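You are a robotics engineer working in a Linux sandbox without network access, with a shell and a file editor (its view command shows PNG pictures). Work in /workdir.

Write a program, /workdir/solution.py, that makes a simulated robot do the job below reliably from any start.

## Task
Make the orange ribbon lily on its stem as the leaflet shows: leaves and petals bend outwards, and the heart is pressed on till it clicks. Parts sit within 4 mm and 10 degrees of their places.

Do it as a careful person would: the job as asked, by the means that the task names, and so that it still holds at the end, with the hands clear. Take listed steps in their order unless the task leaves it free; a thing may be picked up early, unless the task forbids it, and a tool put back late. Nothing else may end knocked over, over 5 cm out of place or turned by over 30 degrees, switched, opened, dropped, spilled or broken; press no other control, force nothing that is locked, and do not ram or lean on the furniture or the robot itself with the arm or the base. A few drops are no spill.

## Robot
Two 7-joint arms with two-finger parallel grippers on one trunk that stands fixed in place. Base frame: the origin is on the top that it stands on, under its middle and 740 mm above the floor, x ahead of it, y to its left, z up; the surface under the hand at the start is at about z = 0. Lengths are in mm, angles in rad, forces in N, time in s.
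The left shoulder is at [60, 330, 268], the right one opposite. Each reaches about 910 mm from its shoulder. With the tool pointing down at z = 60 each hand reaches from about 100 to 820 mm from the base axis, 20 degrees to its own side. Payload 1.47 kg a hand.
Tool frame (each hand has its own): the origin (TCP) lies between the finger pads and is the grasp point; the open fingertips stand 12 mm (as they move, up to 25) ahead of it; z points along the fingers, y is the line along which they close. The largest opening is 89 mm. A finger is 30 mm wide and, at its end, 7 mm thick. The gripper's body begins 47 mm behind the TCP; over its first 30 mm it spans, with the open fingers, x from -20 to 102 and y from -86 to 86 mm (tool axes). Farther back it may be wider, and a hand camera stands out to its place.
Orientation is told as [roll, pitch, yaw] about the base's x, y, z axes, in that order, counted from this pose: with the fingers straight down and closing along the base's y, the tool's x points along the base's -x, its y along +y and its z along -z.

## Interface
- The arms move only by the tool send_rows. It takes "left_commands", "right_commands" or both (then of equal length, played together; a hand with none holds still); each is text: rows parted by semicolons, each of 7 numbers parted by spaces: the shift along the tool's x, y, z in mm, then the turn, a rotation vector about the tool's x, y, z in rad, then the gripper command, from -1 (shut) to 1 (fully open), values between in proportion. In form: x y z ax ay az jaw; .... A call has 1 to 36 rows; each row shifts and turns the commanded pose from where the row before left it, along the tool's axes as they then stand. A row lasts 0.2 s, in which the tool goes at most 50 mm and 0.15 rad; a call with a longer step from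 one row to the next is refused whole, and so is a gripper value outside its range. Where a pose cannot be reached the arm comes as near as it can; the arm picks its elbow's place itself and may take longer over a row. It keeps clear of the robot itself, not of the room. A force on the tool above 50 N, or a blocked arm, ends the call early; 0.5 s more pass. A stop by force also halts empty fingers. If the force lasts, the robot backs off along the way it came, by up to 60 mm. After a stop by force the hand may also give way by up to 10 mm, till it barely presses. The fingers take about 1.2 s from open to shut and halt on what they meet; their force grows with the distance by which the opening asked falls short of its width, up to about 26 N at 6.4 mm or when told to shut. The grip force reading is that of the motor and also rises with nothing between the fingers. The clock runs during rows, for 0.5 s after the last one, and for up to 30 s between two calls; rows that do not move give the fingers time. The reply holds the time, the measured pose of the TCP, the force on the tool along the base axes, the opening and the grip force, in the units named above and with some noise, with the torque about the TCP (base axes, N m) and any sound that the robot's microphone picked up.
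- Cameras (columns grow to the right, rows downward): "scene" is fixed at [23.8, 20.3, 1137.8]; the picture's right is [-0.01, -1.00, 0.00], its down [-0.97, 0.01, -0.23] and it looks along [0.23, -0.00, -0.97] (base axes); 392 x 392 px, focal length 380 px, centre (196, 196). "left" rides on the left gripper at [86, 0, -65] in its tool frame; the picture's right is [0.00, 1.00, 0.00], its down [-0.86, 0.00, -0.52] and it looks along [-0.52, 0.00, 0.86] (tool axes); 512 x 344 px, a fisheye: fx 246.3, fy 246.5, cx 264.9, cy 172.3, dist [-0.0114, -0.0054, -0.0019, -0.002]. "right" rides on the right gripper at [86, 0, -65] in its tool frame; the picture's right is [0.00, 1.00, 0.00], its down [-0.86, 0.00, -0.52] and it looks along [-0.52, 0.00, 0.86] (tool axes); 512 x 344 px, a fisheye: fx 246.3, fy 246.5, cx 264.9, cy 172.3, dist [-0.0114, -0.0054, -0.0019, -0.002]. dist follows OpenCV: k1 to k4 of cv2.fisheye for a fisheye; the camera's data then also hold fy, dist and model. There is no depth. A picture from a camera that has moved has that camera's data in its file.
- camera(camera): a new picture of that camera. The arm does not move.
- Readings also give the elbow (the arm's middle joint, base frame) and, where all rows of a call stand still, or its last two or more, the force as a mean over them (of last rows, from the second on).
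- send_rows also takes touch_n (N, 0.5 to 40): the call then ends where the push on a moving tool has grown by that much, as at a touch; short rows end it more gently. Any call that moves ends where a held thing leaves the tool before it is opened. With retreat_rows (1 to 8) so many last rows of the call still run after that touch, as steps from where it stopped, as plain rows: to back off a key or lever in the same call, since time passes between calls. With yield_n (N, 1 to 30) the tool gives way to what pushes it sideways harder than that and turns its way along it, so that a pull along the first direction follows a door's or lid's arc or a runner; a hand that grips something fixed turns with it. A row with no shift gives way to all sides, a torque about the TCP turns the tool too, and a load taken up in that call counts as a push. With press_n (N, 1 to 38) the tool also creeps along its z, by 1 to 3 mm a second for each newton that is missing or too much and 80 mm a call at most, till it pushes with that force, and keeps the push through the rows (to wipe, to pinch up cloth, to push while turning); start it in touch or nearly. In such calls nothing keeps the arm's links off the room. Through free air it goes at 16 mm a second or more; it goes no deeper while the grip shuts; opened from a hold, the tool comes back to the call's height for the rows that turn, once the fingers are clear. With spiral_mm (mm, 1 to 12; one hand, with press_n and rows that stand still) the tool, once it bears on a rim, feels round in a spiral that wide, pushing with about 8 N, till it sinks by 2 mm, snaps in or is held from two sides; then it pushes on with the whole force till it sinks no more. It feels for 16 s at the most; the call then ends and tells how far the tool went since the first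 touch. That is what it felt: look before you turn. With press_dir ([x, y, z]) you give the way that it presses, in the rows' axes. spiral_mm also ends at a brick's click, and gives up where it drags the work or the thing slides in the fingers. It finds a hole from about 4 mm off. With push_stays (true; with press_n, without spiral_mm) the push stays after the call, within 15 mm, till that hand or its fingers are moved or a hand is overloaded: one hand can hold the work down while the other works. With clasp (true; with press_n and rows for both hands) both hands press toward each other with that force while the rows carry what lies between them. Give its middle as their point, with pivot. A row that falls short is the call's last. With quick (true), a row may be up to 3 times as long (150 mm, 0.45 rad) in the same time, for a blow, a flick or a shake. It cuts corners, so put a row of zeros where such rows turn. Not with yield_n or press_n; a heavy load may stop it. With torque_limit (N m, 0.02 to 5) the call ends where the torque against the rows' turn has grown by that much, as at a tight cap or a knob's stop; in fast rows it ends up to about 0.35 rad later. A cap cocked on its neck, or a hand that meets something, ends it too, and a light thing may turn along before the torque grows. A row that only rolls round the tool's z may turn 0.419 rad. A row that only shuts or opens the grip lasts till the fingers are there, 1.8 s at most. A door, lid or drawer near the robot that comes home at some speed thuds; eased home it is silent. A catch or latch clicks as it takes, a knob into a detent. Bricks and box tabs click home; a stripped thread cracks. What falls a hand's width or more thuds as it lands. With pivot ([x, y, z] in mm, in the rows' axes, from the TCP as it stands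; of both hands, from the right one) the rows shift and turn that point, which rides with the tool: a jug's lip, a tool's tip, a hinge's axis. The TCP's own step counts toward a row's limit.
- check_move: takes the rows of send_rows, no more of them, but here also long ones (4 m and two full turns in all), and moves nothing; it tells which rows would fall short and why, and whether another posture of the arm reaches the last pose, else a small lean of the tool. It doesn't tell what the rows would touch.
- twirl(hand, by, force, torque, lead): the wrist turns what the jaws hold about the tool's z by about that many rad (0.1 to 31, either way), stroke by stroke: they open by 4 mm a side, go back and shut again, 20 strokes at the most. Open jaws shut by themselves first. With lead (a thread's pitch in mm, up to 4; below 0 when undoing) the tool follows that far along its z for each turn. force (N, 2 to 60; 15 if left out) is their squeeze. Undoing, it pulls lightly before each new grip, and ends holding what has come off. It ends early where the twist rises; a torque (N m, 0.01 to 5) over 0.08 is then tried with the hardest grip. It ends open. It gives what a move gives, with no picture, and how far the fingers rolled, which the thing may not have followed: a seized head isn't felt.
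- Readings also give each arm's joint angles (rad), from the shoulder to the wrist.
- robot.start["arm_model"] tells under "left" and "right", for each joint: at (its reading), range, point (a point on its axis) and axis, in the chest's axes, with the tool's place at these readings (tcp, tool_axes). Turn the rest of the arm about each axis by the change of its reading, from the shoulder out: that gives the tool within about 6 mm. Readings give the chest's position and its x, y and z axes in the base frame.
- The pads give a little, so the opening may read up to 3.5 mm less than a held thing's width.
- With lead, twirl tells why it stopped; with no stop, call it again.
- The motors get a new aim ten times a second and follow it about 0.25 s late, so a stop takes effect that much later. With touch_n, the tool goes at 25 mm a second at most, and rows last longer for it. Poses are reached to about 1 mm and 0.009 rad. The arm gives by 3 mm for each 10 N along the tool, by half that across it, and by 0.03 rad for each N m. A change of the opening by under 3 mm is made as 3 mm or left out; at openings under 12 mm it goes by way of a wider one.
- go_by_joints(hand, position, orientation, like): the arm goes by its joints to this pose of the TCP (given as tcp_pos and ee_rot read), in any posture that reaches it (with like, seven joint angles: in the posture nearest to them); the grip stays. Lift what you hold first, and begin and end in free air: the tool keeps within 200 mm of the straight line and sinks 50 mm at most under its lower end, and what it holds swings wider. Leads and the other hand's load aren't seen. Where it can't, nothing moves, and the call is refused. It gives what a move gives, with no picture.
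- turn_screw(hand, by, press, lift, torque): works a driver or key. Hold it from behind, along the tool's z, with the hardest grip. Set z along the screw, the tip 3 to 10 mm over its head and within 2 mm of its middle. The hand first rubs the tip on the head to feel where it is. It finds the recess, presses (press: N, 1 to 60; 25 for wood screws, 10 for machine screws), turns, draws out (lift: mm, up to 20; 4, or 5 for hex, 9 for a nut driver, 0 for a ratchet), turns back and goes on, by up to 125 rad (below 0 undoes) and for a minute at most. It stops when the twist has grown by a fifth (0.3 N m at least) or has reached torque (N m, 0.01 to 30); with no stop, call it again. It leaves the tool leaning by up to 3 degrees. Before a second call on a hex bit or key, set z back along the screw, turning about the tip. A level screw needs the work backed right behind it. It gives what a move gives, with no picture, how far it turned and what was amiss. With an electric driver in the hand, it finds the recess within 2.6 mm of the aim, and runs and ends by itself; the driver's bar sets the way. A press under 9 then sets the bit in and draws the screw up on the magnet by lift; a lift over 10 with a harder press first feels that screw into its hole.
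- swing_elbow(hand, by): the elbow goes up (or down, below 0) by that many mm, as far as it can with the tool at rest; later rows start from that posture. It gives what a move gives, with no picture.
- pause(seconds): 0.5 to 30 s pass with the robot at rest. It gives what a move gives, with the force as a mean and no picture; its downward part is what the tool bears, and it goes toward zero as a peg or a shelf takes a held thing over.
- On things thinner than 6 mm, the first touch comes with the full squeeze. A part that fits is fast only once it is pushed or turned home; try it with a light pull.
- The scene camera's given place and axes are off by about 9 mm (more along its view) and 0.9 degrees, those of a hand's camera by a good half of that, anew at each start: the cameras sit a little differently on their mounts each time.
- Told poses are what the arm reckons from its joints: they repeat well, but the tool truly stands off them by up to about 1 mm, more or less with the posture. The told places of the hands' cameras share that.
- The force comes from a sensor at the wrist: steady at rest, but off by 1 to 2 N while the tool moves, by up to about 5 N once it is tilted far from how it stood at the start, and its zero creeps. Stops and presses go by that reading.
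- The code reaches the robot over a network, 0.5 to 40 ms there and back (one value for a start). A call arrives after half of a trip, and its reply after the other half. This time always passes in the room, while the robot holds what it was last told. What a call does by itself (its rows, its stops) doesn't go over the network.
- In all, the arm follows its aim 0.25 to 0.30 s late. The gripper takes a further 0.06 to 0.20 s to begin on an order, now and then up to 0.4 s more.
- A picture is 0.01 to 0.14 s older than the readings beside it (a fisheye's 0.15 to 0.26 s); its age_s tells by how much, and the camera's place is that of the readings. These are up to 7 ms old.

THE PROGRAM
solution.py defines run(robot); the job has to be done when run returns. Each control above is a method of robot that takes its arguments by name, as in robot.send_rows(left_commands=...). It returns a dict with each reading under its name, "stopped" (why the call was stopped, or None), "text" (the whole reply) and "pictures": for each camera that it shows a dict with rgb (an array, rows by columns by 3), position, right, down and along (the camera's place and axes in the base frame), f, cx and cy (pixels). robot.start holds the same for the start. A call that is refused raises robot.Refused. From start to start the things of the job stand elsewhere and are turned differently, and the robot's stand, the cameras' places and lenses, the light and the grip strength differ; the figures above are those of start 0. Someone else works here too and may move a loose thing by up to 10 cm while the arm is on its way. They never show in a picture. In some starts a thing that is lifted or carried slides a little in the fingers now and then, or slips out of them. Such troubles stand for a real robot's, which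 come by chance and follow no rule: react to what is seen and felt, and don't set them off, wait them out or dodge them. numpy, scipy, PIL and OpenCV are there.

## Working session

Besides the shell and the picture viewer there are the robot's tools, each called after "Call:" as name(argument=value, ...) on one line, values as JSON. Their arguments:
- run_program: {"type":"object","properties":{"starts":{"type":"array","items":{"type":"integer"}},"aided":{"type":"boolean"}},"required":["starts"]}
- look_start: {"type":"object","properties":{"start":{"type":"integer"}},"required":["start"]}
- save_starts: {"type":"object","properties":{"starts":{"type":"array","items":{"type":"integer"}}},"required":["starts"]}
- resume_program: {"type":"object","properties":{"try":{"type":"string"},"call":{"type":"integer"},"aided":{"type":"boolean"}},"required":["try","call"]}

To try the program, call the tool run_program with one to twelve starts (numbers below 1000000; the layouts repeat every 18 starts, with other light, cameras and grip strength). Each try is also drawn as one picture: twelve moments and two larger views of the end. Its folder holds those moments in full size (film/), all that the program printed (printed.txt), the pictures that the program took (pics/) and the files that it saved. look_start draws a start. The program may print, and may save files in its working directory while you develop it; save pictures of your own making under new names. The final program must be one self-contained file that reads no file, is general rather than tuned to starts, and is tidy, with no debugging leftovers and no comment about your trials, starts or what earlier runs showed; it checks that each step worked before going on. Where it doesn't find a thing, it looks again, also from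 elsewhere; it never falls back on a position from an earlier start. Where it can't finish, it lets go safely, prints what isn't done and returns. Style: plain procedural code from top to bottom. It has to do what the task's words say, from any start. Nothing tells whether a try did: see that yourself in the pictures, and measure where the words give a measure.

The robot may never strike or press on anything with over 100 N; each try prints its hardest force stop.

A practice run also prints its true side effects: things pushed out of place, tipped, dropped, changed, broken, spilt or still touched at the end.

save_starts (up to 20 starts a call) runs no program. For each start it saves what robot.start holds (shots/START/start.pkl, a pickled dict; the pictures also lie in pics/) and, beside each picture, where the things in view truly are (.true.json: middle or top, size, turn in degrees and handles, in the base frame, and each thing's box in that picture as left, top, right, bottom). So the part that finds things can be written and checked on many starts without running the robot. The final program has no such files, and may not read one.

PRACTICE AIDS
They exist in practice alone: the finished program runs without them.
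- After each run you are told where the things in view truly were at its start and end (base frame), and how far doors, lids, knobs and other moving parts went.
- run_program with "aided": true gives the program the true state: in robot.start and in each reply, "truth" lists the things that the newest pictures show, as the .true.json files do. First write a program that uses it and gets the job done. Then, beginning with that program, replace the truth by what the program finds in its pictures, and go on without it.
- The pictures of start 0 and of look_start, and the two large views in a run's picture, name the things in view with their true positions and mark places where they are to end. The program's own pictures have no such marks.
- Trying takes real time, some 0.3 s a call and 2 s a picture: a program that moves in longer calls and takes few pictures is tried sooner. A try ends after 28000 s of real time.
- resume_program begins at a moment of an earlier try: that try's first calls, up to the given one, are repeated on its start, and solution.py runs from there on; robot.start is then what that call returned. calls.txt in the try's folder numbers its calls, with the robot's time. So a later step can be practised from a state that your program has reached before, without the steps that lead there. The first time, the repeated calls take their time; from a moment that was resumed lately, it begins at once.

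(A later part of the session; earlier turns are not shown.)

```bash
cd /workdir; python sm.py 027 | fold -w 250; sed -n 1,400p runs/027_start34/log.txt | awk '$1>=440 && $1<=600' | cut -c1-200
```

```text
== 33 clean 14 | 454 lr gone:large0.01 | 576 sr refit0.55 f .48 .66 | 673 wp noway:grip | 1094 wp noHO noHO noHO laid | 1641 up^ f .81 .64 | 1728 h HO f f f .71 .63 snap .73 .7 .79 .72 .68 .76 .75 .86 .84 .81 .71 .84 .69 .83
== 34 clean 13 | 457 lr refit0.28 | 473 STOCK STOP( the arm was blocked (arm) .69 .84 .69 .85 .14 | 692 sr f .5 .75 | 790 wp gone:flower0.0 f .87 | 875 wp noway:put_in f .93 | 1105 wp noroom noroom noroom noroom STOP(left) SLIP laid | 1366 wp^ STOP(l
eft) thud SLIP | 1397 wp STOP(left) thud SLIP | 1430 wp HO STOP(left) thud SLIP | 1504 STOCK .66 .87 .72 .84 .84 .81 .88 .84 .21 .25 | 1725 wp STOP(left) SLIP | 2254 h f .71 .68 snap .66 .87 .7 .85 .74 .73 .76 .74 .89 .77 .81 .82 .82 .85
== 35 clean 12 | 375 sl^ f .55 .7 | 951 wp noplan slide | 1051 wp noplan slide | 1080 wp HO gone:flower0.19 reg0.2 FOLLOW f .88 | 1334 up HO gone:upright0.16 HO f .95 | 1528 up^ f .75 .65 | 1616 h HO f .58 .73 snap .74 .82 .8 .81 .82 .85 .73 .78 .85 
.8 .63 .83 .89 .72
== 36 clean 14 | 543 sr f .37 .72 | 640 wp gone:flower0.0 f .76 | 1543 h HO f .56 .69 snap .81 .74 .76 .69 .8 .7 .84 .71 .83 .85 .65 .86 .66 .81
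== 38 clean 9 | 185 ll^ noway:park f f .85 | 265 sl HO f .81 .62 | 459 lr f f f .79 | 578 sr f .52 .68 | 679 wp gone:flower0.0 f .87 | 1173 up t noHO f .72 | 1274 up t noHO f .63 | 1515 h t HO f .47 .58 snap .67 .8 .7 .76 .74 .69 .64 .84 .86 .83 .69 
.86 .83 .68
== 39 clean 15 | 889 wp HO STOP(left) gone:wide0.06 noway:<genexpr> noway:<genexpr> noway:<genexpr> SLIP | 1203 up noway:grip | 1452 up noway:grip | 1491 up HO f .86 .76 | 1628 h HO f .61 .65 snap .75 .75 .83 .83 .83 .83 .77 .82 .83 .89 .65 .82 .85 .
71
  453   767    feel 0 0 0 15 0.2 0.0 12.9 0.0 -0.3 0.1|0.1 0.1 0.9 -0.1 -0.5 1.7|0.2 0.2 0.9 -0.3 -1.0 4.3
  453   767    before release [0.21 0.22 0.88] [-0.25 -1.05  4.3 ] 21.2
  454   768    released [ 0.04 -0.18  0.2 ] 26.0
  457   770    register 2 0.81 [ 0.27  0.19 -0.11] 0.5
  457   770    occupant short leaf 0.79 85 True [-0.47  0.29  1.21] [-0.11  5.3  -0.05]
  457   770 PART large ring [  51.07 -695.07   25.95]  0
  473   798    heap 2 4478 1.0 [  60.99 -698.9    18.44] ('large ring', np.float64(0.2), -125, array([  74.93, -693.85,    5.65]))
  473   798       fresh heap 0.92
  473   799    heap 2 143 1.0 [  83.85 -675.92    7.54] ('large ring', np.float64(0.15), -180, array([  74.  , -694.31,    6.11]))
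  473   799       fresh heap 0.92
  473   800    heap 2 49 1.0 [ 123.89 -762.04   17.9 ] ('large ring', np.float64(0.09), -102, array([ 131.5 , -762.68,   10.76]))
  473   800       fresh heap 0.02
  473   800    heap 2 4 1.0 [ 159.75 -765.     15.  ] ('large ring', np.float64(0.39), 20, array([ 196.97, -769.53,   28.35]))
  473   800       fresh heap 0.0
  473   802    heap 2 73 1.0 [  19.79 -672.59   16.11] ('large ring', np.float64(0.26), -56, array([  49.66, -678.97,    3.67]))
  473   802       fresh heap 0.65
  473   803    heap 2 3 1.0 [ 125. -759.   28.] ('large ring', np.float64(0.31), -10, array([ 136.65, -768.37,   20.16]))
  473   803       fresh heap 0.21
  473   804    heap 2 4 0.17 [ -47.98 -768.      3.  ] ('large ring', np.float64(0.28), -20, array([ -84.68, -770.66,    9.06]))
  473   804       fresh heap 0.0
  473   805    heap 2 1 1.0 [  30. -684.   36.] ('large ring', np.float64(0.36), 24, array([  51.69, -693.39,   36.15]))
  473   805       fresh heap 0.65
  473   806    heap 2 1 1.0 [ 144. -765.   15.] ('large ring', np.float64(0.15), -58, array([ 167.56, -764.64,    7.13]))
  473   806       fresh heap 0.06
  473   806    heap 2 1 1.0 [ 174. -765.   15.] False
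  473   807    heap 2 17 0.17 [  47.47 -664.24    1.24] ('large ring', np.float64(0.12), -167, array([  65.75, -687.66,   -5.67]))
  473   807       fresh heap 0.81
  473   810    heap 2 29 0.17 [  99.21 -702.21   46.86] ('large ring', np.float64(0.2), -143, array([  76.12, -694.21,   22.88]))
  473   810       fresh heap 0.77
  473   812    heap 2 15 0.17 [  85.  -702.6   61.2] ('large ring', np.float64(0.2), -134, array([  73.39, -696.8 ,   23.94]))
  473   812       fresh heap 0.83
  473   812    refit large ring 0.28 [ 0.54 28.74] [  51.25 -695.52   25.59]
  473   812 STOCK
  555   904    register 6 0.84 [-0.37  0.4   0.81] 0.4
  555   906    heap 1 1440 1.0 [   5.62 -687.29   55.64] ('upright petal', np.float64(0.44), 44, array([ -18.42, -697.47,   22.97]))
  555   906       fresh heap 0.83
  555   908    heap 1 1124 1.0 [ 92.52 -67.06  10.15] ('upright petal', np.float64(0.96), 409, array([ 92.09, -62.6 ,   1.77]))
  555   908       fresh heap 0.83
  555   909    heap 1 2090 1.0 [109.27 198.16  18.55] ('wide petal', np.float64(0.94), 358, array([106.12, 195.22,   1.13]))
  555   909       fresh heap 0.98
  555   911    heap 1 2006 1.0 [293.07 340.11  42.08] ('wide petal', np.float64(0.94), 443, array([296.57, 339.89,  29.23]))
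  555   911       fresh heap 0.98
  555   913    heap 1 1828 1.0 [338.92 179.15  16.33] ('wide petal', np.float64(0.95), 520, array([334.49, 178.67,   1.08]))
  555   913       fresh heap 0.87
  555   914    heap 1 1827 1.0 [357.41 523.2   15.74] ('wide petal', np.float64(0.95), 526, array([361.95, 526.81,   0.79]))
  555   914       fresh heap 0.97
  555   916    heap 1 2219 1.0 [454.46 460.26  15.76] ('wide petal', np.float64(0.93), 507, array([453.01, 462.4 ,   0.65]))
  555   916       fresh heap 0.92
  555   918    heap 1 1869 1.0 [530.34 393.87  14.73] ('wide petal', np.float64(0.94), 505, array([529.75, 392.46,   0.62]))
  555   918       fresh heap 0.93
  555   919    heap 1 616 1.0 [ 170.94 -146.73   31.87] ('heart', np.float64(0.97), 276, array([ 169.17, -146.32,   20.26]))
  555   919       fresh heap 0.73
  555   921    heap 1 532 1.0 [194.66   7.64   7.9 ] ('upright petal', np.float64(0.85), 416, array([193.15,   3.32,   1.86]))
  555   921       fresh heap 0.77
  555   922    heap 1 317 1.0 [ 267.67 -229.7    38.21] ('upright petal', np.float64(0.87), 299, array([ 271.88, -229.19,   36.94]))
  555   922       fresh heap 0.81
  555   923    heap 1 348 1.0 [ 270.51 -176.81   45.19] ('upright petal', np.float64(0.84), 286, array([ 271.85, -171.17,   36.98]))
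  555   923       fresh heap 0.72
  555   926    heap 2 2642 1.0 [  50.78 -689.65   20.1 ] ('small ring', np.float64(0.49), 106, array([  54.86, -683.78,   19.12]))
  555   926       fresh heap 0.7
  555   928    heap 2 2179 1.0 [  79.14 -696.27   43.46] ('large ring', np.float64(0.45), 108, array([  61.46, -692.77,   23.98]))
  555   928       fresh heap 0.83
  555   930    heap 2 1373 1.0 [ 158.65 -719.76   11.28] ('small ring', np.float64(0.27), -34, array([ 160.53, -716.63,   15.4 ]))
  555   930       fresh heap 0.98
  555   932    heap 2 2319 1.0 [164.09 470.97  16.1 ] ('large ring', np.float64(0.88), 828, array([164.3 , 470.39,  13.13]))
  555   932       fresh heap 0.95
  555   934    heap 2 401 1.0 [ 195.2  -719.7    13.23] ('small ring', np.float64(0.3), -14, array([ 178.26, -705.1 ,   53.24]))
  555   934       fresh heap 0.98
  555   936    heap 2 932 1.0 [383.12 390.72  20.79] ('small ring', np.float64(0.92), 660, array([382.85, 389.79,  19.33]))
  555   936       fresh heap 0.96
  566   959    REFUSED go_by_joints it found no way there; nothing moved
  567   959    REFUSED go_by_joints it found no way there; nothing moved
  568   960    REFUSED go_by_joints it found no way there; nothing moved
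  569   961    REFUSED go_by_joints it found no way there; nothing moved
  569   962    REFUSED go_by_joints it found no way there; nothing moved
  569   964    REFUSED go_by_joints it found no way there; nothing moved
  571   966    STOPPED go_by_joints stopped (left hand): the arm was blocked (arm near the robot's body); the commanded pose is now the measured one
  576   980    REFUSED go_by_joints it found no way there; nothing moved
  595  1001    register 6 0.82 [ 0.11  0.72 -0.86] 0.1
  595  1001    occupant short leaf 0.69 521 True [-0.31  0.06  0.14] [-0.51  3.39 -0.07]
  595  1001    occupant long leaf 0.84 654 True [-0.29  0.1   0.25] [-0.3   3.95 -0.02]
  595  1002    occupant short leaf 0.69 539 True [-0.21  0.06  0.17] [0.44 3.45 0.69]
  595  1002    occupant long leaf 0.85 664 True [-0.09 -0.5   0.05] [-0.12  3.68 -0.11]
  595  1002    occupant large ring 0.14 954 True [-0.44 -0.19 -0.21] [-0.81  0.02  1.89]
  595  1002 PART large ring [164.3  470.39  12.84]  1
```

```bash
cd /workdir; cat src/g_motion.py src/k_route.py src/l_survey.py
```

```text
# ---------------------------------------------------------------- moving the arms

STATE = {}
FULL_OPENING = 89.0


def other(hand):
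    return HANDS[1 - HANDS.index(hand)]


def side(hand):
    return 1 - 2 * HANDS.index(hand)


def reading(hand, name):
    return np.array(STATE["reply"][f"{hand}_{name}"], float)


def joints_now(hand):
    return reading(hand, "joint angles")


def tcp_now(hand):
    return pose(reading(hand, "tcp_pos"), Rotation.from_euler("xyz", reading(hand, "ee_rot")).as_matrix() @ DOWN)


def tool_of(hand, tcp):
    """The frame between the finger pads, which lies a little off the told TCP."""
    return shifted(tcp @ pose(STATE[hand]["offset"]), STATE[hand]["shift"])


def tcp_of(hand, tool):
    return shifted(tool @ pose(-STATE[hand]["offset"]), -STATE[hand]["shift"])


def tool_now(hand):
    return tool_of(hand, tcp_now(hand))


def aim(hand):
    return tool_of(hand, STATE[hand]["aim"])


def mount(hand):
    """The camera in the frame between the finger pads."""
    return pose(-STATE[hand]["offset"]) @ STATE[hand]["told mount"] @ STATE[hand]["error"]


def rows_through(hand, poses, step, angle=0.14):
    rows, here = [], STATE[hand]["aim"]
    for T in poses:
        T = tcp_of(hand, T)
        way, rotation = T[:3, 3] - here[:3, 3], turn_vector(here[:3, :3].T @ T[:3, :3])
        count = int(max(1, np.ceil(np.linalg.norm(way) / step), np.ceil(np.linalg.norm(rotation) / angle)))
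        for k in range(count):
            rows.append(np.r_[way @ here[:3, :3] @ turn(rotation * k / count), rotation] / count)
        here = T
    return rows, here


def commands(hand, rows):
    jaw = 2 * STATE[hand]["opening"] / FULL_OPENING - 1
    return {f"{hand}_commands": "; ".join(" ".join(f"{value:.6f}" for value in (*row, jaw)) for row in rows)}


def reachable(hand, *poses):
    rows, _ = rows_through(hand, poses, 150, 0.5)
    return "every row" in STATE["robot"].check_move(**commands(hand, rows))["text"]


def move(hand, *poses, step=40, still=2, **options):
    """Go through the poses on straight lines and come to rest; tell whether the last one was reached."""
    rows, end = rows_through(hand, poses, step)
    calls = [rows[first:first + 28] for first in range(0, len(rows) or 1, 28)]
    calls[-1] += [np.zeros(6)] * still
    for call in calls:
        STATE["reply"] = STATE["robot"].send_rows(**commands(hand, call), **options)
        STATE["clicked"] |= "snap" in STATE["reply"]["text"] or "click" in STATE["reply"]["text"]
        if STATE["reply"]["stopped"]:
            break
    distance, angle = gap(tcp_now(hand), end)
    arrived = not STATE["reply"]["stopped"] and distance < 9 and angle < 4
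    STATE[hand]["aim"] = end if arrived else tcp_now(hand)
    carry(hand)
    return arrived


def carry(hand):
    """Keep the known pose of a held part with the hand; one that has slipped out is somewhere underneath."""
    if STATE[hand]["load"]:
        part, grip = STATE[hand]["load"]
        part["T"] = tool_now(hand) @ grip
        if "held thing" in (STATE["reply"]["stopped"] or ""):
            STATE["reply"] = STATE["robot"].pause(seconds=1.5)
        if reading(hand, "opening") < 0.5:
            if DEBUG: note('   SLIPPED OUT', part['kind'], middle_of(part))
            STATE[hand]["load"] = None
            part["T"] = shifted(part["T"], (15 - middle_of(part)[2]) * Z)


def set_opening(hand, opening):
    STATE[hand]["opening"] = float(np.clip(opening, 0, FULL_OPENING))
    move(hand, still=4)


def swing(hand, T, joints):
    """Go to a pose by the joints, in a given posture."""
    tcp = tcp_of(hand, T)
    if DEBUG: before = joints_now(hand)
    try:
        STATE["reply"] = STATE["robot"].go_by_joints(
            hand=hand, position=tcp[:3, 3].tolist(), like=joints.tolist(),
            orientation=Rotation.from_matrix(tcp[:3, :3] @ DOWN).as_euler("xyz").tolist())
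    except STATE["robot"].Refused:
        if DEBUG: SWINGS.append((hand, joints_now(hand), joints, None, joints_now(other(hand))))
        return False
    if DEBUG: SWINGS.append((hand, before, joints, joints_now(hand), joints_now(other(hand))))
    arrived = gap(tcp_now(hand), tcp)[0] < 5
    STATE[hand]["aim"] = tcp if arrived else tcp_now(hand)
    carry(hand)
    return arrived


def begin(robot):
    STATE.update(robot=robot, reply=robot.start, chance=np.random.default_rng(0), stale=False, clicked=False, checked=False)
    STATE["arm costs"] = {}
    read_arms(robot.start)
    set_up_room(robot.start)
    for hand in HANDS:
        STATE[hand] = dict(aim=tcp_now(hand), opening=FULL_OPENING, offset=np.zeros(3), shift=np.zeros(3), error=pose(),
                           load=None, sure=False, rest=np.zeros(3), trail=[])
        STATE[hand]["told mount"] = inverse(tcp_now(hand)) @ told_camera(robot.start["pictures"][hand])
        STATE[hand]["resting"] = resting_posture(hand)


# ---------------------------------------------------------------- ways through the room

LEVERS = np.array([600, 600, 400, 450, 250, 250, 110])


def length_of(postures):
    """About how far the arm sweeps along a row of postures."""
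    return np.linalg.norm(np.diff(postures, axis=0) * LEVERS, axis=1).sum()


def gripper_of(hand):
    """A gripper as a thing that stands in the way and in the view."""
    opening = round(float(reading(hand, "opening")))
    shape = mesh([box(low - 0.7, high + 0.7) for low, high in gripper_boxes(opening)])
    return dict(kind="gripper", shape=dict(shape, points=gripper_points(opening)), T=tool_now(hand))


def in_the_way(hand):
    load = STATE[hand]["load"] or [None]
    return [thing for thing in THINGS if thing is not load[0]] + [gripper_of(other(hand))]


def room_at(hand, tools):
    """For these tool poses, the room round the gripper and its load."""
    things = in_the_way(hand)
    room = np.concatenate([clearance(tools[k:k + 4], round(float(reading(hand, "opening"))), things, -99)
                           for k in range(0, len(tools), 4)])
    if STATE[hand]["load"]:
        part, grip = STATE[hand]["load"]
        for k, T in enumerate(tools):
            points = apply(T @ grip, part["shape"]["points"][::3])
            nearest = cKDTree(points_of(things, points.mean(0))).query(points)[0].min()
            room[k] = min(room[k], nearest, solid_distance(points, [name for name in SOLIDS if name != "flower"]).min())
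    return room


def line_posture(hand, start, joints, end):
    """The posture in which a straight move ends, or None if the arm can't make it or would come too near to things."""
    distance, angle = gap(start, end)
    rotation = turn_vector(start[:3, :3].T @ end[:3, :3])
    way = np.array([pose(start[:3, 3] + share * (end - start)[:3, 3], start[:3, :3] @ turn(share * rotation))
                    for share in np.linspace(0, 1, int(distance / 20 + angle / 8) + 3)])
    track = [joints]
    for T in way[1:]:
        choices = postures(hand, T)
        if not len(choices):
            return None
        track.append(choices[np.linalg.norm(choices - track[-1], axis=1).argmin()])
        if np.abs(track[-1] - track[-2]).max() > 0.5:
            return None
    room, own = arm_room(hand, np.array(track), GRIPPER)
    if room.min() < min(10, room[0] - 2) or own.min() < min(-10, own[0] - 2):
        return None
    room = room_at(hand, way)
    return track[-1] if room.min() > min(15, 0.7 * room[0] - 0.5, 0.7 * room[-1] - 0.5) else None


def lead(hand, T, joints, obstacles):
    """A straight way from a pose near to things out into free air: its end, and the posture there."""
    best = arm_room(hand, joints[None], obstacles=obstacles)[0][0], T, joints
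    for length, way in itertools.product((30, 60, 100), (Z, -T[:3, 2], unit(Z - T[:3, 2]))):
        if best[0] > 18:
            break
        end = shifted(T, length * way)
        posture = line_posture(hand, T, joints, end)
        if posture is not None:
            room = arm_room(hand, posture[None], obstacles=obstacles)[0][0]
            best = (room, end, posture) if room > best[0] + 3 else best
    return best[1:]


def find_way(hand, start, end, obstacles, shunned):
    """Postures between which the joints can run straight from one posture to another, or None. Two trees of such
    runs grow from both ends till they meet, at first back along the way the arm came; the shortest of a few is taken."""
    def room_in(joints):
        room, own = arm_room(hand, joints, obstacles=obstacles)
        over_top = -box_distance(tool_poses(hand, joints)[:, :3, 3], (30, -680, -100), (900, 680, 620))
        bends = 200 * joint_slack(hand, joints), 100 * joints[:, 3] - 40, 100 * joints[:, 1] + 120
        return np.min([room, own - 10, over_top, *bends], 0)

    ends = np.array([start, end])
    cramped = room_in(ends) - 2

    def run_on(a, b):
        way = np.linspace(a, b, int(length_of([a, b]) / 22) + 2)
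        needed = np.minimum(22, (cramped + 50 * np.linalg.norm(way[:, None] - ends, axis=2)).min(1))
        free = room_in(way) > needed
        for joints in shunned:
            free &= np.linalg.norm(way - joints, axis=1) > 0.25
        return (b, True) if free.all() else (way[max(free.argmin() - 3, 0)], False)

    def grow(tree, target):
        branch = min(tree, key=lambda branch: length_of([branch[-1], target]))
        reached, arrived = run_on(branch[-1], target)
        tree.append(branch + [reached])
        return arrived

    def shortened(stations):
        for _ in range(4):
            stations = [joints for a, b in zip(stations, stations[1:]) for joints in (a, (a + b) / 2)] + stations[-1:]
            way = [stations[-1]]
            while len(stations) > 1:
                last = len(stations) - 2
                stations = stations[:1 + next(k for k in range(last + 1) if k == last or run_on(way[-1], stations[k])[1])]
                way.append(stations[-1])
            stations = way
        return stations

    if run_on(start, end)[1]:
        return [start, end]
    ways, trees, trail = [], ([[start]], [[end]]), list(STATE[hand]["trail"])
    for attempt in range(300):
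        spread = min(0.25 + len(trees[0]) / 60, 1.0)
        target = start + (end - start) * STATE["chance"].random() + STATE["chance"].normal(0, spread, 7)
        grow(trees[attempt % 2], trail.pop() if trail and attempt > 20 and attempt % 2 == 0 else target)
        if grow(trees[1 - attempt % 2], trees[attempt % 2][-1][-1]):
            ways.append(shortened(trees[0][-1] + trees[1][-1][-2::-1]))
            trees = [[start]], [[end]]
        if len(ways) > 2 or ways and attempt > 100:
            break
    return min(ways, key=length_of, default=None)


def swing_on(hand, start, end, T=None):
    """Run the joints straight to a posture, in legs in which the tool stays near its straight line; return None, or
    else the posture that wasn't reached."""
    tools = tool_poses(hand, np.linspace(start, end, 9))
    track, span = tools[:, :3, 3], np.abs(end - start).max()
    astray = np.linalg.norm(track - np.linspace(track[0], track[-1], 9), axis=1).max()
    if astray < 120 and track[:, 2].min() > min(track[0, 2], track[-1, 2]) - 30:
        if swing(hand, tools[-1] if T is None else T, end):
            return None if np.abs(joints_now(hand) - end).max() < 0.4 else end
        if gap(aim(hand), tools[0])[0] > 15:
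            swing(hand, tools[0], start)
            return end
        if span < 0.4 or np.abs(joints_now(hand) - start).max() > 0.3:
            return end
    middle = (start + end) / 2
    failed = swing_on(hand, start, middle)
    return swing_on(hand, middle, end, T) if failed is None else failed


def travel(hand, T, joints):
    """Go out into free air, over by the joints and in again to a pose, in a given posture."""
    things = [thing for thing in in_the_way(hand)[:-1] if "beads" in thing["shape"]]
    obstacles = cKDTree(np.vstack([(0, 0, -1000), *(apply(thing["T"], thing["shape"]["points"][::3]) for thing in things)]))
    entry, posture = lead(hand, T, joints, obstacles)
    shunned = []
    for _ in range(3):
        start = lead(hand, aim(hand), joints_now(hand), obstacles)[0]
        if gap(start, aim(hand))[0] > 1:
            move(hand, start, step=25)
        way = find_way(hand, joints_now(hand), posture, obstacles, shunned)
        if way is None:
            if DEBUG: note('   no path', hand, joints_now(hand), posture, arm_room(hand, np.array([joints_now(hand), posture]), obstacles=obstacles))
            return False
        STATE[hand]["trail"] = (STATE[hand]["trail"] + way)[-20:]
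        for k in range(1, len(way)):
            failed = swing_on(hand, way[k - 1], way[k], entry if k == len(way) - 1 else None)
            if failed is not None:
                shunned.append(failed)
                break
        else:
            return move(hand, T, step=25)
    return False


def go(hand, T, onward=()):
    """Go to a pose in free air, and tell whether that worked and the onward poses are in reach from there."""
    choices, costs = good_postures(hand, onward[-1] if len(onward) else T)
    distance, angle = gap(aim(hand), T)
    posture = line_posture(hand, aim(hand), joints_now(hand), T) if distance < 200 and angle < 45 else None
    if posture is not None and np.any((np.abs(choices - posture).max(1) < 0.5) & (costs < min(costs, default=0) + 1.5)):
        if reachable(hand, T, *onward) and move(hand, T):
            return True
    tried, there = [], good_postures(hand, T)[0]
    for joints in choices[np.argsort(costs + 0.25 * np.linalg.norm(choices - joints_now(hand), axis=1))]:
        if len(there) and len(tried) < 3 and all(np.abs(joints - earlier).max() > 0.6 for earlier in tried):
            posture = there[np.linalg.norm(there - joints, axis=1).argmin()]
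            if np.abs(posture - joints).max() < 0.9:
                tried.append(joints)
                if travel(hand, T, posture) and (not len(onward) or reachable(hand, *onward)):
                    return True
    for tool in (T, *onward):
        STATE["arm costs"][pose_key(hand, tool)] = arm_cost(hand, tool) + 10
    return False


def park(hand):
    T = resting_pose(hand)
    return gap(aim(hand), T)[0] < 5 or travel(hand, T, STATE[hand]["resting"]) or go(hand, T)


def look_at(hand, points, distance, elevations, earlier=(), handy=None):
    """Take a picture of these points from a free side, unlike the earlier views; None if the hand gets to none."""
    target = points.mean(0)
    sights = np.array([apply(spin(Z, azimuth) @ spin(Y, -elevation), X)
                       for azimuth in range(0, 360, 15) for elevation in elevations])
    things = in_the_way(hand)
    cover = triangles_of([(thing["shape"], thing["T"]) for thing in things if thing["kind"] not in RACK_SLOTS])
    cost = np.array([np.mean(crossings(target + distance * sight, points + 4 * sight, cover), 1) @ (2, 6) for sight in sights])
    for view in earlier:
        sine = np.linalg.norm(np.cross(sights, unit(view["camera"][:3, 3] - target)), axis=1)
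        cost += 8 * np.maximum(0, 0.8 - sine) / len(earlier) ** 0.5
    rolls = np.array([spin(Z, roll) @ inverse(mount(hand)) for roll in range(0, 360, 30)])
    tools = np.concatenate([frame(target + distance * sight, -sight, np.cross(sight, Z)) @ rolls for sight in sights])
    handy = aim(hand) if handy is None else handy
    turning = np.arccos(np.clip((np.einsum("nij,ij->n", tools[:, :3, :3], handy[:3, :3]) - 1) / 2, -1, 1))
    cost = np.repeat(cost, len(rolls)) + 0.7 * turning + 0.5 * lean_cost(tools)
    order = np.argsort(cost)[:400]
    order = order[clearance(tools[order], round(float(reading(hand, "opening"))), things, 20) > 20]
    options = []
    for k in order:
        if len(options) > 3 and cost[k] > sorted(options)[1][0] - 0.5:
            break
        posture_costs = good_postures(hand, tools[k])[1]
        if len(posture_costs):
            options.append((cost[k] + posture_costs[0], k))
    for _, k in sorted(options)[:6]:
        if go(hand, tools[k]):
            return look(hand)
    return None


# ---------------------------------------------------------------- looking the table over

# Where each hand looks from: x, y towards its own side, its turn, and how steeply the camera looks down.
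LOOKOUTS = ((420, 70, 0, 55), (400, 60, 170, 70), (250, 120, -10, 85), (330, 250, -90, 60), (430, 220, 45, 60),
            (400, 330, 0, 75), (400, 360, 175, 75), (330, 430, 90, 70), (370, 600, 0, 80), (330, 600, -90, 65),
            (290, 620, 170, 75), (180, 640, 90, 80))


def survey(height, stray):
    """Pictures of the whole top from both hands; with stray, from other spots than before."""
    views = []
    for hand in HANDS:
        park(other(hand))
        for x, y, yaw, steepness in LOOKOUTS + stray * STATE["chance"].uniform(-1, 1, (len(LOOKOUTS), 4)) * (60, 50, 30, 8):
            R = turn(Z * np.radians(yaw * side(hand))) @ turn(Y * np.radians(steepness - 59)) @ DOWN
            if go(hand, pose((x, y * side(hand), height), R)):
                views.append(look(hand))
    return views


def get_bearings():
    """Calibrate the cameras and find the pot, the racks, the furniture and the parts; tell whether the pot was found."""
    views = survey(290, 0)
    spots = calibrate(views)
    for hand in HANDS:
        find_fingers(hand, [view for view in views if view["hand"] == hand])
    for last_look in (False, False, True):
        pot, racks = find_pot(views), find_racks(views)
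        if last_look or pot and len(racks) == len(RACK_SLOTS):
            break
        views = survey(320, 1)
    if not pot:
        return False
    THINGS.extend([pot, *racks])
    level = np.mean([thing["T"][2, 3] for thing in THINGS]) * Z
    for hand in HANDS:
        STATE[hand]["shift"] = STATE[hand]["shift"] - level
    for thing in THINGS:
        thing["T"] = shifted(thing["T"], -level)
    for view in views:
        settle(view)
    find_furniture(views, spots - level)
    mark_solids()
    enter_parts(views, PARTS, -np.inf, (np.inf, np.inf, 70))
    find_clutter(spots - level)
    del SOLIDS["unknown"]
    return True
```

```bash
cd /workdir; cat src/e_arms.py src/f_room.py; cat cpl.py; awk '$1<=100' runs/027_start34/log.txt | grep -v fresh | cut -c1-160
```

```text
# ---------------------------------------------------------------- the arms' joints and bulk

ARMS = {}
TRUNK, ELBOW, WRIST, GRIPPER = 7, 8, 12, 16


def read_arms(start):
    chest = np.array(start["chest position"], float)
    for hand in HANDS:
        told = start["arm_model"][hand]
        ARMS[hand] = dict(at=np.array(told["at"]), range=np.array(told["range"]), axis=unit(np.array(told["axis"])),
                          point=np.array(told["point"]) + chest,
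                          tool=frame(np.array(told["tcp"]) + chest, told["tool_axes"][2], told["tool_axes"][0]))


def link_motions(hand, joints):
    """For many postures, how each link has turned and shifted since the start."""
    arm = ARMS[hand]
    R, p = np.eye(3)[None], np.zeros((1, 3))
    motions = []
    for axis, point, angle in zip(arm["axis"], arm["point"], (joints - arm["at"]).T):
        step = turn(angle[:, None] * axis)
        R, p = R @ step, p + times(R, point - step @ point)
        motions.append((R, p))
    return motions


def cone_turns(axis, a, b, cosine):
    """Both turns about the axis after which the scalar product of a and b has this value."""
    along_a, along_b = np.sum(a * axis, -1), np.sum(b * axis, -1)
    size = np.linalg.norm(np.cross(axis, a), axis=-1) * np.linalg.norm(np.cross(axis, b), axis=-1)
    with np.errstate(invalid="ignore"):
        spread = np.arccos((cosine - along_a * along_b) / (size + 1e-12))
    middle = angle_about(axis, a, b)
    return np.concatenate([middle + spread, middle - spread])


def postures(hand, T):
    """The joint angles that put the tool at T, in closed form for a fan of angles of the last joint."""
    arm = ARMS[hand]
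    a, p = arm["axis"], arm["point"]
    G = T @ inverse(arm["tool"])
    t7 = np.linspace(*arm["range"][6], 90) - arm["at"][6]
    R6 = G[:3, :3] @ turn(-t7[:, None] * a[6])
    reach = apply(G, p[6]) + R6 @ (p[4] - p[6]) - p[1]
    fore, upper = p[4] - p[3], p[1] - p[3]
    t4 = cone_turns(a[3], fore, upper, (fore @ fore + upper @ upper - np.sum(reach ** 2, 1)) / 2)
    keep = np.flatnonzero(np.isfinite(t4))
    t4, t7, R6, reach = t4[keep], t7[keep % 90], R6[keep % 90], unit(reach[keep % 90])
    if not len(keep):
        return np.zeros((0, 7))
    R4 = turn(t4[:, None] * a[3])
    bent = unit(R4 @ fore - upper)
    normal = unit(np.cross(bent, reach))
    R3 = turn(normal * angle_about(normal, bent, reach)[:, None])
    swing = cone_turns(reach, times(R3, R4 @ a[4]), R6 @ a[5], 0.0)
    keep = np.flatnonzero(np.isfinite(swing))
    if not len(keep):
        return np.zeros((0, 7))
    rows = keep % len(t4)
    R3 = turn(reach[rows] * swing[keep, None]) @ R3[rows]
    wrist = (R3 @ R4[rows]).transpose(0, 2, 1) @ R6[rows]
    t5 = angle_about(a[4], a[5], wrist @ a[5])
    t6 = -angle_about(a[5], a[4], a[4] @ wrist)
    t2 = np.nan_to_num(cone_turns(a[1], a[2], a[0], R3 @ a[2] @ a[0]))
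    R3, R2 = np.concatenate([R3, R3]), turn(t2[:, None] * a[1])
    t1 = angle_about(a[0], R2 @ a[2], R3 @ a[2])
    t3 = -angle_about(a[2], a[0] @ R2, a[0] @ R3)
    joints = np.column_stack([t1, t2, t3, np.tile(np.column_stack([t4[rows], t5, t6, t7[rows]]), (2, 1))])
    joints = (joints + arm["at"] + np.pi) % (2 * np.pi) - np.pi
    return joints[np.all((joints > arm["range"][:, 0]) & (joints < arm["range"][:, 1]), 1)]


def tool_poses(hand, joints):
    R, p = link_motions(hand, joints)[6]
    T = np.tile(np.eye(4), (len(joints), 1, 1))
    T[:, :3, :3], T[:, :3, 3] = R, p
    return T @ ARMS[hand]["tool"]


def hand_balls(opening):
    y, tip = opening / 2, fingertip(opening)
    balls = [((0, 0, -247), 62), ((0, 0, -190), 58), ((0, 0, -135), 58), ((-45, 0, -98), 28), ((55, 0, -115), 40),
             ((91, 0, -78), 33)]
    finger = [((0, 24, -95), 45), ((3, 28, -62), 35), ((0, y + 30, tip - 66), 22), ((0, y + 10, tip - 50), 22),
              ((0, y + 5, tip - 26), 18), ((8, y + 4, tip - 8), 12), ((-8, y + 4, tip - 8), 12)]
    return balls + finger + [((x, -y, z), radius) for (x, y, z), radius in finger]


def arm_balls(hand, joints):
    """Centres and radii of balls that cover the arm from its foot to the fingertips and the load, for many postures."""
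    arm = ARMS[hand]
    shoulder, upper, elbow, wrist = arm["point"][1:5]
    forearm = arm["axis"][4] * np.sign(arm["axis"][4] @ (wrist - elbow))
    rise = arm["axis"][2] * np.sign(arm["axis"][2] @ (elbow - shoulder))
    balls = [(0, shoulder * (1, 1, share), 70) for share in (0.1, 0.4, 0.7)]
    balls += [(1, shoulder + rise * along, 75) for along in (0, 90, 180, 270)] + [(2, elbow, 90)]
    balls += [(3, wrist - forearm * back, radius) for back, radius in ((300, 70), (230, 60), (160, 55), (90, 60), (0, 70))]
    carried = hand_balls(STATE[hand]["opening"])
    if STATE[hand]["load"]:
        part, grip = STATE[hand]["load"]
        carried = hand_balls(reading(hand, "opening")) + [(p, 9) for p in apply(grip, part["shape"]["beads"])]
    balls += [(6, apply(arm["tool"], p), radius) for p, radius in carried]
    links, points, radii = map(np.array, zip(*balls))
    R, p = (np.stack(np.broadcast_arrays(*motion), 1)[:, links] for motion in zip(*link_motions(hand, joints)))
    return times(R, points) + p, radii.astype(float)


# ---------------------------------------------------------------- room to move

SOLIDS = {}
FIXED = ("stand", "pole", "camera", "left flange", "left foot", "right flange", "right foot")


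def box_distance(points, low, high):
    """Distance from a box, negative inside it."""
    beyond = np.maximum(np.subtract(low, points), np.subtract(points, high))
    return np.linalg.norm(np.maximum(beyond, 0), axis=-1) + np.minimum(beyond.max(-1), 0)


def solid_distance(points, names=None):
    """Distance from the nearest solid. Solids are boxes, or upright cylinders round a box where they have a radius."""
    nearest = np.full(points.shape[:-1], np.inf)
    for name in SOLIDS if names is None else names:
        T, low, high, radius = SOLIDS[name]
        local = apply(inverse(T), points)
        if radius:
            flat = box_distance(local[..., :2], low[:2], high[:2])
            local, low, high = np.stack([flat, local[..., 2]], -1), (-1000, low[2]), (radius, high[2])
        nearest = np.minimum(nearest, box_distance(local, low, high))
    return nearest


def set_up_room(start):
    """What is there before anything has been seen: the top, the robot's mounts, and a layer not yet looked into."""
    SOLIDS.clear()
    SOLIDS["table"] = pose(), (-2000, -2000, -100), (2000, 2000, 0), 0
    SOLIDS["stand"] = pose(), (-100, 0, 0), (0, 0, 110), 60
    SOLIDS["pole"] = pose(), (-150, -35, 0), (15, 35, 1200), 0
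    SOLIDS["camera"] = pose(start["pictures"]["scene"]["position"]), (-90, -90, -40), (90, 90, 100), 0
    for hand in HANDS:
        foot = pose(ARMS[hand]["point"][1] * (1, 1, 0))
        SOLIDS[f"{hand} flange"] = foot, (0, 0, 0), (0, 0, 14), 65
        SOLIDS[f"{hand} foot"] = foot, (0, 0, 0), (0, 0, 150), 48
    SOLIDS["unknown"] = pose(), (170, -2000, 0), (2000, 2000, 200), 0


def ball_gaps(centres, radii, others, other_radii):
    """For each posture, the least gap between two sets of balls."""
    squares = (np.sum(centres ** 2, -1)[..., None] + np.sum(others ** 2, -1)[:, None]
               - 2 * centres @ others.transpose(0, 2, 1))
    return (np.sqrt(np.maximum(squares, 0)) - radii[:, None] - other_radii).min((1, 2))


def arm_room(hand, joints, last=None, alone=False, obstacles=None):
    """For many postures, the room of the arm's balls up to a last one: to the solids, the other arm (taken as parked
    if this one is to work alone) and a tree of obstacle points, and to the arm itself."""
    centres, radii = arm_balls(hand, joints)
    others, other_radii = arm_balls(other(hand), (STATE[other(hand)]["resting"] if alone else joints_now(other(hand)))[None])
    moving = slice(TRUNK - 2, last)
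    distance = solid_distance(centres[:, moving], [name for name in SOLIDS if hand not in name and name != "flower"])
    if obstacles is not None:
        distance = np.minimum(distance, obstacles.query(centres[:, moving], distance_upper_bound=130)[0])
    elif "flower" in SOLIDS:
        links = slice(WRIST + 1 - moving.start)
        distance[:, links] = np.minimum(distance[:, links], solid_distance(centres[:, moving][:, links], ["flower"]))
    mutual = ball_gaps(centres[:, moving], radii[moving], others, other_radii + 12)
    own = ball_gaps(centres[:, WRIST:], radii[WRIST:], centres[:, :TRUNK], radii[:TRUNK])
    return np.minimum((distance - radii[moving]).min(1), mutual), own


def joint_slack(hand, joints):
    limits = ARMS[hand]["range"]
    return np.minimum(joints - limits[:, 0], limits[:, 1] - joints).min(1)


def resting_pose(hand):
    return pose((360, 600 * side(hand), 380), turn(Z * 0.7 * side(hand)) @ DOWN)


def resting_posture(hand):
    """The posture of a parked arm, with its elbow high and out of the other arm's way."""
    joints = postures(hand, resting_pose(hand))
    elbows = arm_balls(hand, joints)[0][:, ELBOW - 1]
    return joints[np.argmax(elbows @ (0, 0.3 * side(hand), 1) + 300 * np.minimum(joint_slack(hand, joints), 0.4))]


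def good_postures(hand, T, alone=False):
    """The postures for a tool pose that keep the arm clear, with their costs, the best first."""
    joints = postures(hand, T)
    if not len(joints):
        return joints, np.zeros(0)
    slack, (room, own) = joint_slack(hand, joints), arm_room(hand, joints, GRIPPER, alone)
    centres = arm_balls(hand, joints)[0]
    across = np.maximum(0, 80 - side(hand) * centres[:, TRUNK:GRIPPER, 1]).mean(1)
    cost = (2 - centres[:, ELBOW - 1, 2] / 300 + across / 40 + 10 * np.maximum(0, 0.35 - slack)
            + np.maximum(0, 50 - own) / 15 + np.maximum(0, 40 - room) / 10 + 0.2 * np.abs(joints[:, 2])
            + 0.5 * np.maximum(0, abs(joints[:, 4]) - 1.5) + 0.3 * np.maximum(0, np.abs(joints[:, 0]) - 1.8)
            + 4 * np.maximum(0, 0.75 - joints[:, 3]) + 5 * np.maximum(0, -0.85 - joints[:, 1]))
    order = [k for k in np.argsort(cost) if room[k] > 8 and own[k] > -5 and slack[k] > 0.08]
    return joints[order], cost[order]
from dev import *
class R: n=0
def cp(run,start,n=None):
    fs=sorted(glob.glob(f'/workdir/runs/{run:03d}_start{start}/cp/0*.pkl')); f=fs[-1] if n is None else [f for f in fs if int(f[-9:-4])<=n][-1]
    st,reply,th,so,ar,n=pickle.load(open(f,'rb'))
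    if not SHAPES: build_shapes()
    if not GRASPS: build_grasps()
    STATE.update(st); STATE.update({'reply':reply,'arm costs':{}}); THINGS[:]=[dict(t,shape=SHAPES[t['kind']]) for t in th]; SOLIDS.clear(); SOLIDS.update(so); ARMS.update(ar)
    for t in THINGS:
        if 'seat' in t: t['seat']=dict(t['seat'],base=the(t['seat']['base']['kind']))
    return n
def near(*xy): return min(THINGS,key=lambda t:np.linalg.norm(middle_of(t)[:len(xy)]-xy))
   77   104    heap 1 2087 1.0 [   6.12 -686.36   54.9 ] ('wide petal', np.float64(0.3), -8, array([  -7.9 , -690.5 ,   38.21]))
   77   108    heap 1 2799 1.0 [  15.95 -608.03   33.59] ('wide petal', np.float64(0.44), 47, array([   1.24, -603.4 ,   21.92]))
   77   111    heap 1 2548 1.0 [  68.43 -593.4    25.23] ('upright petal', np.float64(0.4), 37, array([  57.76, -588.69,   10.93]))
   77   115    heap 1 1010 1.0 [ 92.02 -66.68   9.73] ('upright petal', np.float64(0.94), 336, array([ 92.07, -62.39,   1.87]))
   77   119    heap 1 2450 1.0 [108.92 197.53  16.86] ('wide petal', np.float64(0.94), 353, array([106.27, 195.4 ,   1.36]))
   77   124    heap 1 1464 1.0 [293.51 340.23  43.27] ('wide petal', np.float64(0.95), 499, array([296.64, 339.97,  29.02]))
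   77   129    heap 1 1806 1.0 [331.28 178.14  15.52] ('wide petal', np.float64(0.94), 626, array([334.45, 178.78,   1.53]))
   77   134    heap 1 1748 1.0 [357.69 523.18  15.13] ('wide petal', np.float64(0.94), 572, array([362.19, 526.93,   0.73]))
   77   140    heap 1 2144 1.0 [453.59 461.47  15.83] ('wide petal', np.float64(0.95), 572, array([453.11, 462.48,   0.79]))
   77   146    heap 1 1965 1.0 [528.33 391.13  17.17] ('wide petal', np.float64(0.94), 531, array([529.85, 392.3 ,   0.93]))
   77   150    heap 1 680 1.0 [ 170.59 -145.95   32.67] ('heart', np.float64(0.94), 245, array([ 169.41, -145.93,   20.45]))
   77   151    heap 1 974 1.0 [  87.05 -610.55   55.94] ('upright petal', np.float64(0.29), -13, array([  94.59, -594.55,   54.09]))
   77   155    heap 1 494 1.0 [192.36   7.11   7.07] ('upright petal', np.float64(0.83), 416, array([193.14,   3.58,   2.25]))
   77   158    heap 1 228 1.0 [ 265.3  -168.96   35.71] ('upright petal', np.float64(0.87), 314, array([ 271.73, -170.85,   37.01]))
   77   160    heap 1 176 0.75 [ 267.37 -226.12   40.02] ('upright petal', np.float64(0.82), 272, array([ 271.71, -228.93,   36.95]))
   77   166    heap 2 2097 1.0 [  47.68 -691.38   20.36] ('large ring', np.float64(0.6), 94, array([  51.07, -695.07,   25.95]))
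   77   168    heap 2 1591 1.0 [  78.02 -710.     24.15] ('long leaf', np.float64(0.37), 12, array([  77.32, -694.02,   28.84]))
   77   172    heap 2 1878 1.0 [ 148.32 -706.53   47.62] ('short leaf', np.float64(0.55), 112, array([ 157.81, -698.05,   60.85]))
   77   180    heap 2 2285 1.0 [164.55 470.51  15.74] ('small ring', np.float64(0.46), 137, array([168.95, 478.43,  10.75]))
   77   185    heap 2 616 1.0 [ 363.02 -228.67   36.07] ('short leaf', np.float64(0.92), 424, array([ 366.31, -229.02,   24.67]))
   77   191    heap 2 1260 1.0 [ 368.76 -170.98   52.47] ('long leaf', np.float64(0.93), 630, array([ 376.87, -171.06,   40.35]))
   77   200    heap 2 1063 1.0 [383.22 390.91  20.61] ('small ring', np.float64(0.9), 698, array([383.08, 389.82,  18.99]))
   77   204    heap 2 87 1.0 [ 380.05 -795.8    63.15] ('short leaf', np.float64(0.33), 2, array([ 375.17, -820.4 ,   52.51]))
   77   208    heap 2 418 1.0 [ 298.26 -406.58    7.07] ('short leaf', np.float64(0.86), 488, array([ 288.27, -408.24,    1.61]))
   77   211    heap 2 498 1.0 [ 135.16 -192.51    8.78] ('long leaf', np.float64(0.82), 412, array([ 147.46, -195.26,    2.02]))
   77   211 PART long leaf [ 147.46 -195.26    3.93]  0
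   88   251    rack 0.9 [-3.33  0.1  -0.34]
   88   252    refit long leaf 0.89 [1.44 1.23] [ 147.04 -194.74    2.03]
   88   252    neighbour heart 0.87 311 [1.52 2.43]
   88   252    heap 2 60 1.0 [ 202.43 -199.43   14.43] ('short leaf', np.float64(0.15), -26, array([ 198.31, -188.4 ,   -2.42]))
   88   252    above -1.07
   88   257    plan ('right', False, np.float64(8.5), np.float64(1.9), array([-0.29,  0.18, -0.94]))
   95   265    still there long leaf 0.65 [138. 207.] [-0.3  -0.51 -0.36]
  100   268    at grasp [0.38 0.19 0.02] [-0.02  0.04 -0.03] 13.2 13.0
```

```bash
cd /workdir; awk '$1>=1100 && $1<=1505' runs/027_start34/log.txt | grep -v -E "fresh|REFUSED" | cut -c1-210;  awk '$1>=1720 && $1<=1800' runs/027_start34/log.txt | grep -v -E "fresh|REFUSED|heap" | cut -c1-210
```

```text
 1101  1698    feel 0 0 0 15 -0.1 -0.1 13.2 0.1 -0.1 -0.0|-0.0 0.1 0.2 0.5 -0.5 1.0|0.1 0.0 -0.1 0.9 -0.2 2.6
 1101  1698    before release [ 0.14 -0.06 -0.05] [ 0.71 -0.54  2.65] 28.8
 1102  1699    released [ 0.22 -0.29  0.7 ] 33.2
 1105  1702    register 2 0.73 [ 0.55  0.26 -0.12] 0.1
 1105  1702    occupant wide petal 0.93 240 True [-0.03 -0.68  0.4 ] [0.12 3.6  0.23]
 1105  1702 PART wide petal [529.75 392.46   2.41]  1
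 1119  1719    refit wide petal 0.93 [1.61 1.24] [529.36 393.76   1.76]
 1119  1719    above -0.52
 1119  1720    plan ('left', True, np.float64(7.6), np.float64(30.4), array([-0.06, -0.12, -0.99]))
 1124  1726    still there wide petal 0.95 [195. 200.] [-0.26 -0.24  0.59]
 1129  1729    at grasp [-0.08  0.2  -0.23] [ 0.15  0.09 -0.09] 36.8 37.0
 1130  1730    gripped [ 0.09  0.1  -0.12] 30.0 30.4 28.1
 1133  1733    holding left 30.0 True 5.2
 1138  1738    still there flower 0.87 [562. 642.] [ 0.68 -1.53  1.48]
 1148  1761    no path right [ 1.34 -0.6  -0.04  2.67 -0.79  0.71 -1.84] [ 0.14  0.9   1.03  0.77 -0.09  2.02  1.27] (array([11.95, 17.21]), array([133.42, 242.18]))
 1160  1789    register 3 0.74 [-0.32 -1.34  1.01] 0.1
 1160  1789    held 0.85 [ 1.09 -2.3   0.37] 3.0
 1160  1790    measure 3 0.85 0.72 part [-0.02 -0.03  0.03] 0.0 seat [ 0.26 -0.49 -0.43] 0.9
 1160  1790    no room with this grip 0 0.681674624000741 2.2860981845073147
 1163  1800    no path right [-0.09  1.41  1.9   1.14 -0.82  1.99  1.65] [ 0.22 -0.93  0.64  2.54 -2.71 -0.66 -2.09] (array([21.55, 32.97]), array([253.17, 104.84]))
 1196  1869    register 4 0.77 [ 0.01  1.4  -0.68] 0.2
 1196  1870    holding left 30.0 True 3.6
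 1206  1882    still there flower 0.89 [449. 497.] [0.15 1.14 2.26]
 1221  1903    register 3 0.73 [1.86 0.49 1.16] 0.1
 1221  1904    held 0.82 [-0.25  0.55 -0.06] 0.2
 1221  1904    measure 3 0.81 0.71 part [-0.23 -0.16 -0.14] 0.2 seat [-0.02 -0.44 -0.23] 0.9
 1221  1904    no room with this grip 0 2.6148933880568515 0.8230777499662775
 1244  1934    register 4 0.79 [-1.56  0.25 -0.39] 0.1
 1244  1934    holding left 30.0 True 5.1
 1254  1945    still there flower 0.88 [518. 586.] [ 0.73 -1.44  1.04]
 1269  1971    register 3 0.78 [-0.44 -1.52  0.56] 0.2
 1269  1971    held 0.86 [-0.63 -0.42  0.03] 0.2
 1269  1971    measure 3 0.87 0.73 part [-0.02  0.04 -0.01] 0.0 seat [ 0.1  -0.41 -0.54] 0.5
 1269  1971    no room with this grip 0 0.7013555480424367 0.7602447623911083
 1298  2023    register 4 0.78 [ 0.58  1.62 -0.49] 0.2
 1298  2023    holding left 30.0 True 7.2
 1305  2031    still there flower 0.88 [525. 589.] [ 0.47 -1.02  1.35]
 1314  2052    no path right [ 1.34 -0.6  -0.04  2.67 -0.79  0.71 -1.84] [ 0.28  0.19  1.28  2.01 -0.85  1.4  -1.  ] (array([18.47, 16.25]), array([133.42, 251.83]))
 1314  2058    no path right [ 1.34 -0.6  -0.04  2.67 -0.79  0.71 -1.84] [-2.38 -0.08 -2.4   2.03 -0.75  1.31 -1.06] (array([18.47, 16.29]), array([133.42, 250.35]))
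 1314  2064    no path right [ 1.34 -0.6  -0.04  2.67 -0.79  0.71 -1.84] [-2.96 -0.33 -1.69  2.   -0.96  1.5  -0.93] (array([18.47, 16.3 ]), array([133.42, 253.32]))
 1314  2064    no way right look_at [237.32 105.57 241.45] [ 0.61 -0.16 -0.78]
 1324  2088    register 3 0.76 [-0.21 -1.04  0.98] 0.1
 1324  2088    held 0.84 [ 0.13  0.18 -0.3 ] 0.2
 1324  2088    measure 3 0.84 0.75 part [-0.    0.09 -0.04] 0.1 seat [-0.   -0.58 -0.48] 0.3
 1324  2088    no room with this grip 0 1.4707199939871343 0.6021792337110593
 1327  2100    no path right [-0.05  0.94  1.27  1.07 -0.22  1.85  1.34] [ 1.78 -0.82 -0.3   2.72  2.08 -0.84 -0.86] (array([19.34, 20.8 ]), array([261.13,  87.02]))
 1353  2142    register 4 0.78 [ 0.1   1.33 -0.57] 0.1
 1353  2142    holding left 30.0 True 4.6
 1357  2149    STOPPED go_by_joints stopped (left hand): the held thing left the tool; the commanded pose is now the measured one
 1358  2150    SLIPPED OUT wide petal [511.64 484.94  55.81]
 1359  2154    no path left [-0.    0.02  0.69  1.83 -0.19  1.75 -0.12] [-0.07  0.32 -0.33  2.11  0.15  0.74  2.64] (array([78.17, 53.66]), array([258.5 , 241.69]))
 1364  2160    laid down [511.64 484.94  15.  ]
 1366  2162 PART wide petal [299.55 340.62  28.29] slot 1
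 1376  2176    rack 0.66 [-1.42 -1.17  0.53]
 1376  2176    refit wide petal 0.87 [1.92 0.6 ] [296.51 339.52  29.87]
 1376  2176    above 1.33
 1376  2178    plan ('left', True, np.float64(5.1), np.float64(29.1), array([-0.06, -0.  , -1.  ]))
 1380  2181    still there wide petal 0.89 [155. 169.] [-0.46  0.64  0.93]
 1385  2184    at grasp [-0.18 -0.25 -0.35] [ 0.25  0.25 -0.06] 37.2 37.0
 1386  2186    gripped [0.04 0.03 0.19] 28.8 29.1 28.0
 1389  2189    holding left 28.8 True 1.9
 1391  2192    STOPPED go_by_joints stopped (left hand): the held thing left the tool; the commanded pose is now the measured one
 1391  2192    SOUND ['heard: thud']
 1392  2193    SLIPPED OUT wide petal [368.07 213.   199.65]
 1397  2199 PART wide petal [368.07 213.    15.  ]  3
 1409  2214    rack 0.87 [ 0.94  1.37 -1.27]
 1409  2219    refit wide petal 0.86 [ 31.32 147.57] [357.52 161.9   15.71]
 1409  2219    above -0.9
 1409  2224    plan ('left', False, np.float64(13.0), np.float64(7.2), array([ 0.13, -0.12, -0.98]))
 1415  2231    still there wide petal 0.86 [107. 120.] [0.64 0.38 1.47]
 1420  2235    at grasp [-0.51 -0.03 -0.73] [ 0.02  0.12 -0.1 ] 14.8 15.0
 1421  2236    gripped [0.2  0.22 0.53] 6.0 7.2 26.5
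 1424  2239    holding left 6.0 False False
 1428  2252    STOPPED go_by_joints stopped (left hand): the held thing left the tool; the commanded pose is now the measured one
 1428  2252    SOUND ['heard: thud']
 1429  2254    SLIPPED OUT wide petal [ 307.55 -266.93  274.47]
 1430  2254 PART wide petal [ 307.55 -266.93   15.  ]  5
 1446  2280    rack 0.73 [-1.01 -0.16 -0.19]
 1446  2286    refit wide petal 0.89 [56.75 88.11] [ 279.95 -306.72   30.05]
 1446  2286    neighbour upright petal 0.77 375 [1.65 0.53]
 1446  2286    above -0.5
 1446  2292    plan ('right', False, np.float64(9.3), np.float64(6.0), array([-0., -0., -1.]))
 1450  2299    still there wide petal 0.86 [224. 254.] [-0.58 -0.3   0.41]
 1455  2302    at grasp [-0.37  0.2   0.01] [-0.16 -0.03  0.07] 13.2 13.0
 1456  2304    gripped [-0.16 -0.08  0.1 ] 6.0 6.0 26.7
 1459  2307    holding right 6.0 False False
 1476  2337    refit wide petal 0.83 [1.1  0.71] [348.44 -15.12 378.99]
 1476  2339    take over 6.0 (np.float64(8.9), np.float64(27.3), array([ 0.49, -0.87, -0.06]))
 1484  2349    still there wide petal 0.85 [113. 128.] [ 0.12  0.15 -2.51]
 1489  2354    at grasp [ 0.22 -0.06  0.08] [-0.45 -0.01  0.2 ] 34.8 35.0
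 1490  2356    gripped [-0.54 -0.12  0.13] 28.8 27.3 27.5
 1491  2357    released [-0.14 -0.2   0.12] 12.0
 1492  2358    holding left 28.8 True 3.8
 1497  2364    STOPPED go_by_joints stopped (left hand): the held thing left the tool; the commanded pose is now the measured one
 1497  2364    SOUND ['heard: thud']
 1498  2365    SLIPPED OUT wide petal [293.24 -70.15 375.29]
 1504  2370 STOCK
 1721  2660    feel 0 0 0 15 -0.1 0.1 12.7 -0.0 0.1 -0.1|-1.0 0.4 0.2 1.9 0.9 2.5
 1721  2660    before release [1.05 0.21 0.18] [-1.   -1.84  2.52] 29.2
 1722  2662    released [-0.13 -0.22  0.4 ] 33.2
 1725  2665    register 2 0.83 [ 0.75  1.27 -0.04] 0.1
 1725  2665    occupant wide petal 0.87 220 True [0.17 0.49 0.17] [ 0.22  3.02 -0.09]
 1725  2665 PART wide petal [ 311.51 -454.96    3.73]  1
 1741  2686    refit wide petal 0.89 [0.78 0.58] [ 311.49 -454.72    2.63]
 1741  2687    above -0.74
 1741  2689    plan ('right', False, np.float64(9.0), np.float64(5.2), array([-0.,  0., -1.]))
 1746  2694    still there wide petal 0.78 [126. 156.] [ 0.37 -1.24  0.57]
 1751  2697    at grasp [-0.04  0.08  0.22] [ 0.   -0.01  0.06] 12.4 13.0
 1752  2698    gripped [-0.04 -0.02  0.05] 4.0 5.2 25.6
 1755  2701    holding right 4.0 False False
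 1756  2704    STOPPED go_by_joints stopped (right hand): the held thing left the tool; the commanded pose is now the measured one
 1757  2705    SLIPPED OUT wide petal [ 380.98 -479.56   76.76]
 1761  2709 PART wide petal [ 380.98 -479.56   15.  ]  3
 1772  2729    refit wide petal 0.92 [ 58.95 103.74] [ 330.86 -447.46   17.68]
 1772  2729    above 1.2
 1772  2733    plan ('right', False, np.float64(8.2), np.float64(6.0), array([-0., -0., -1.]))
 1776  2738    still there wide petal 0.9 [233. 255.] [-0.09  0.24  0.34]
 1781  2742    at grasp [ 0.01  0.57 -0.02] [0.06 0.03 0.03] 12.8 13.0
 1782  2743    gripped [-0.03  0.01  0.05] 6.0 6.0 27.8
 1785  2746    holding right 6.0 False False
```

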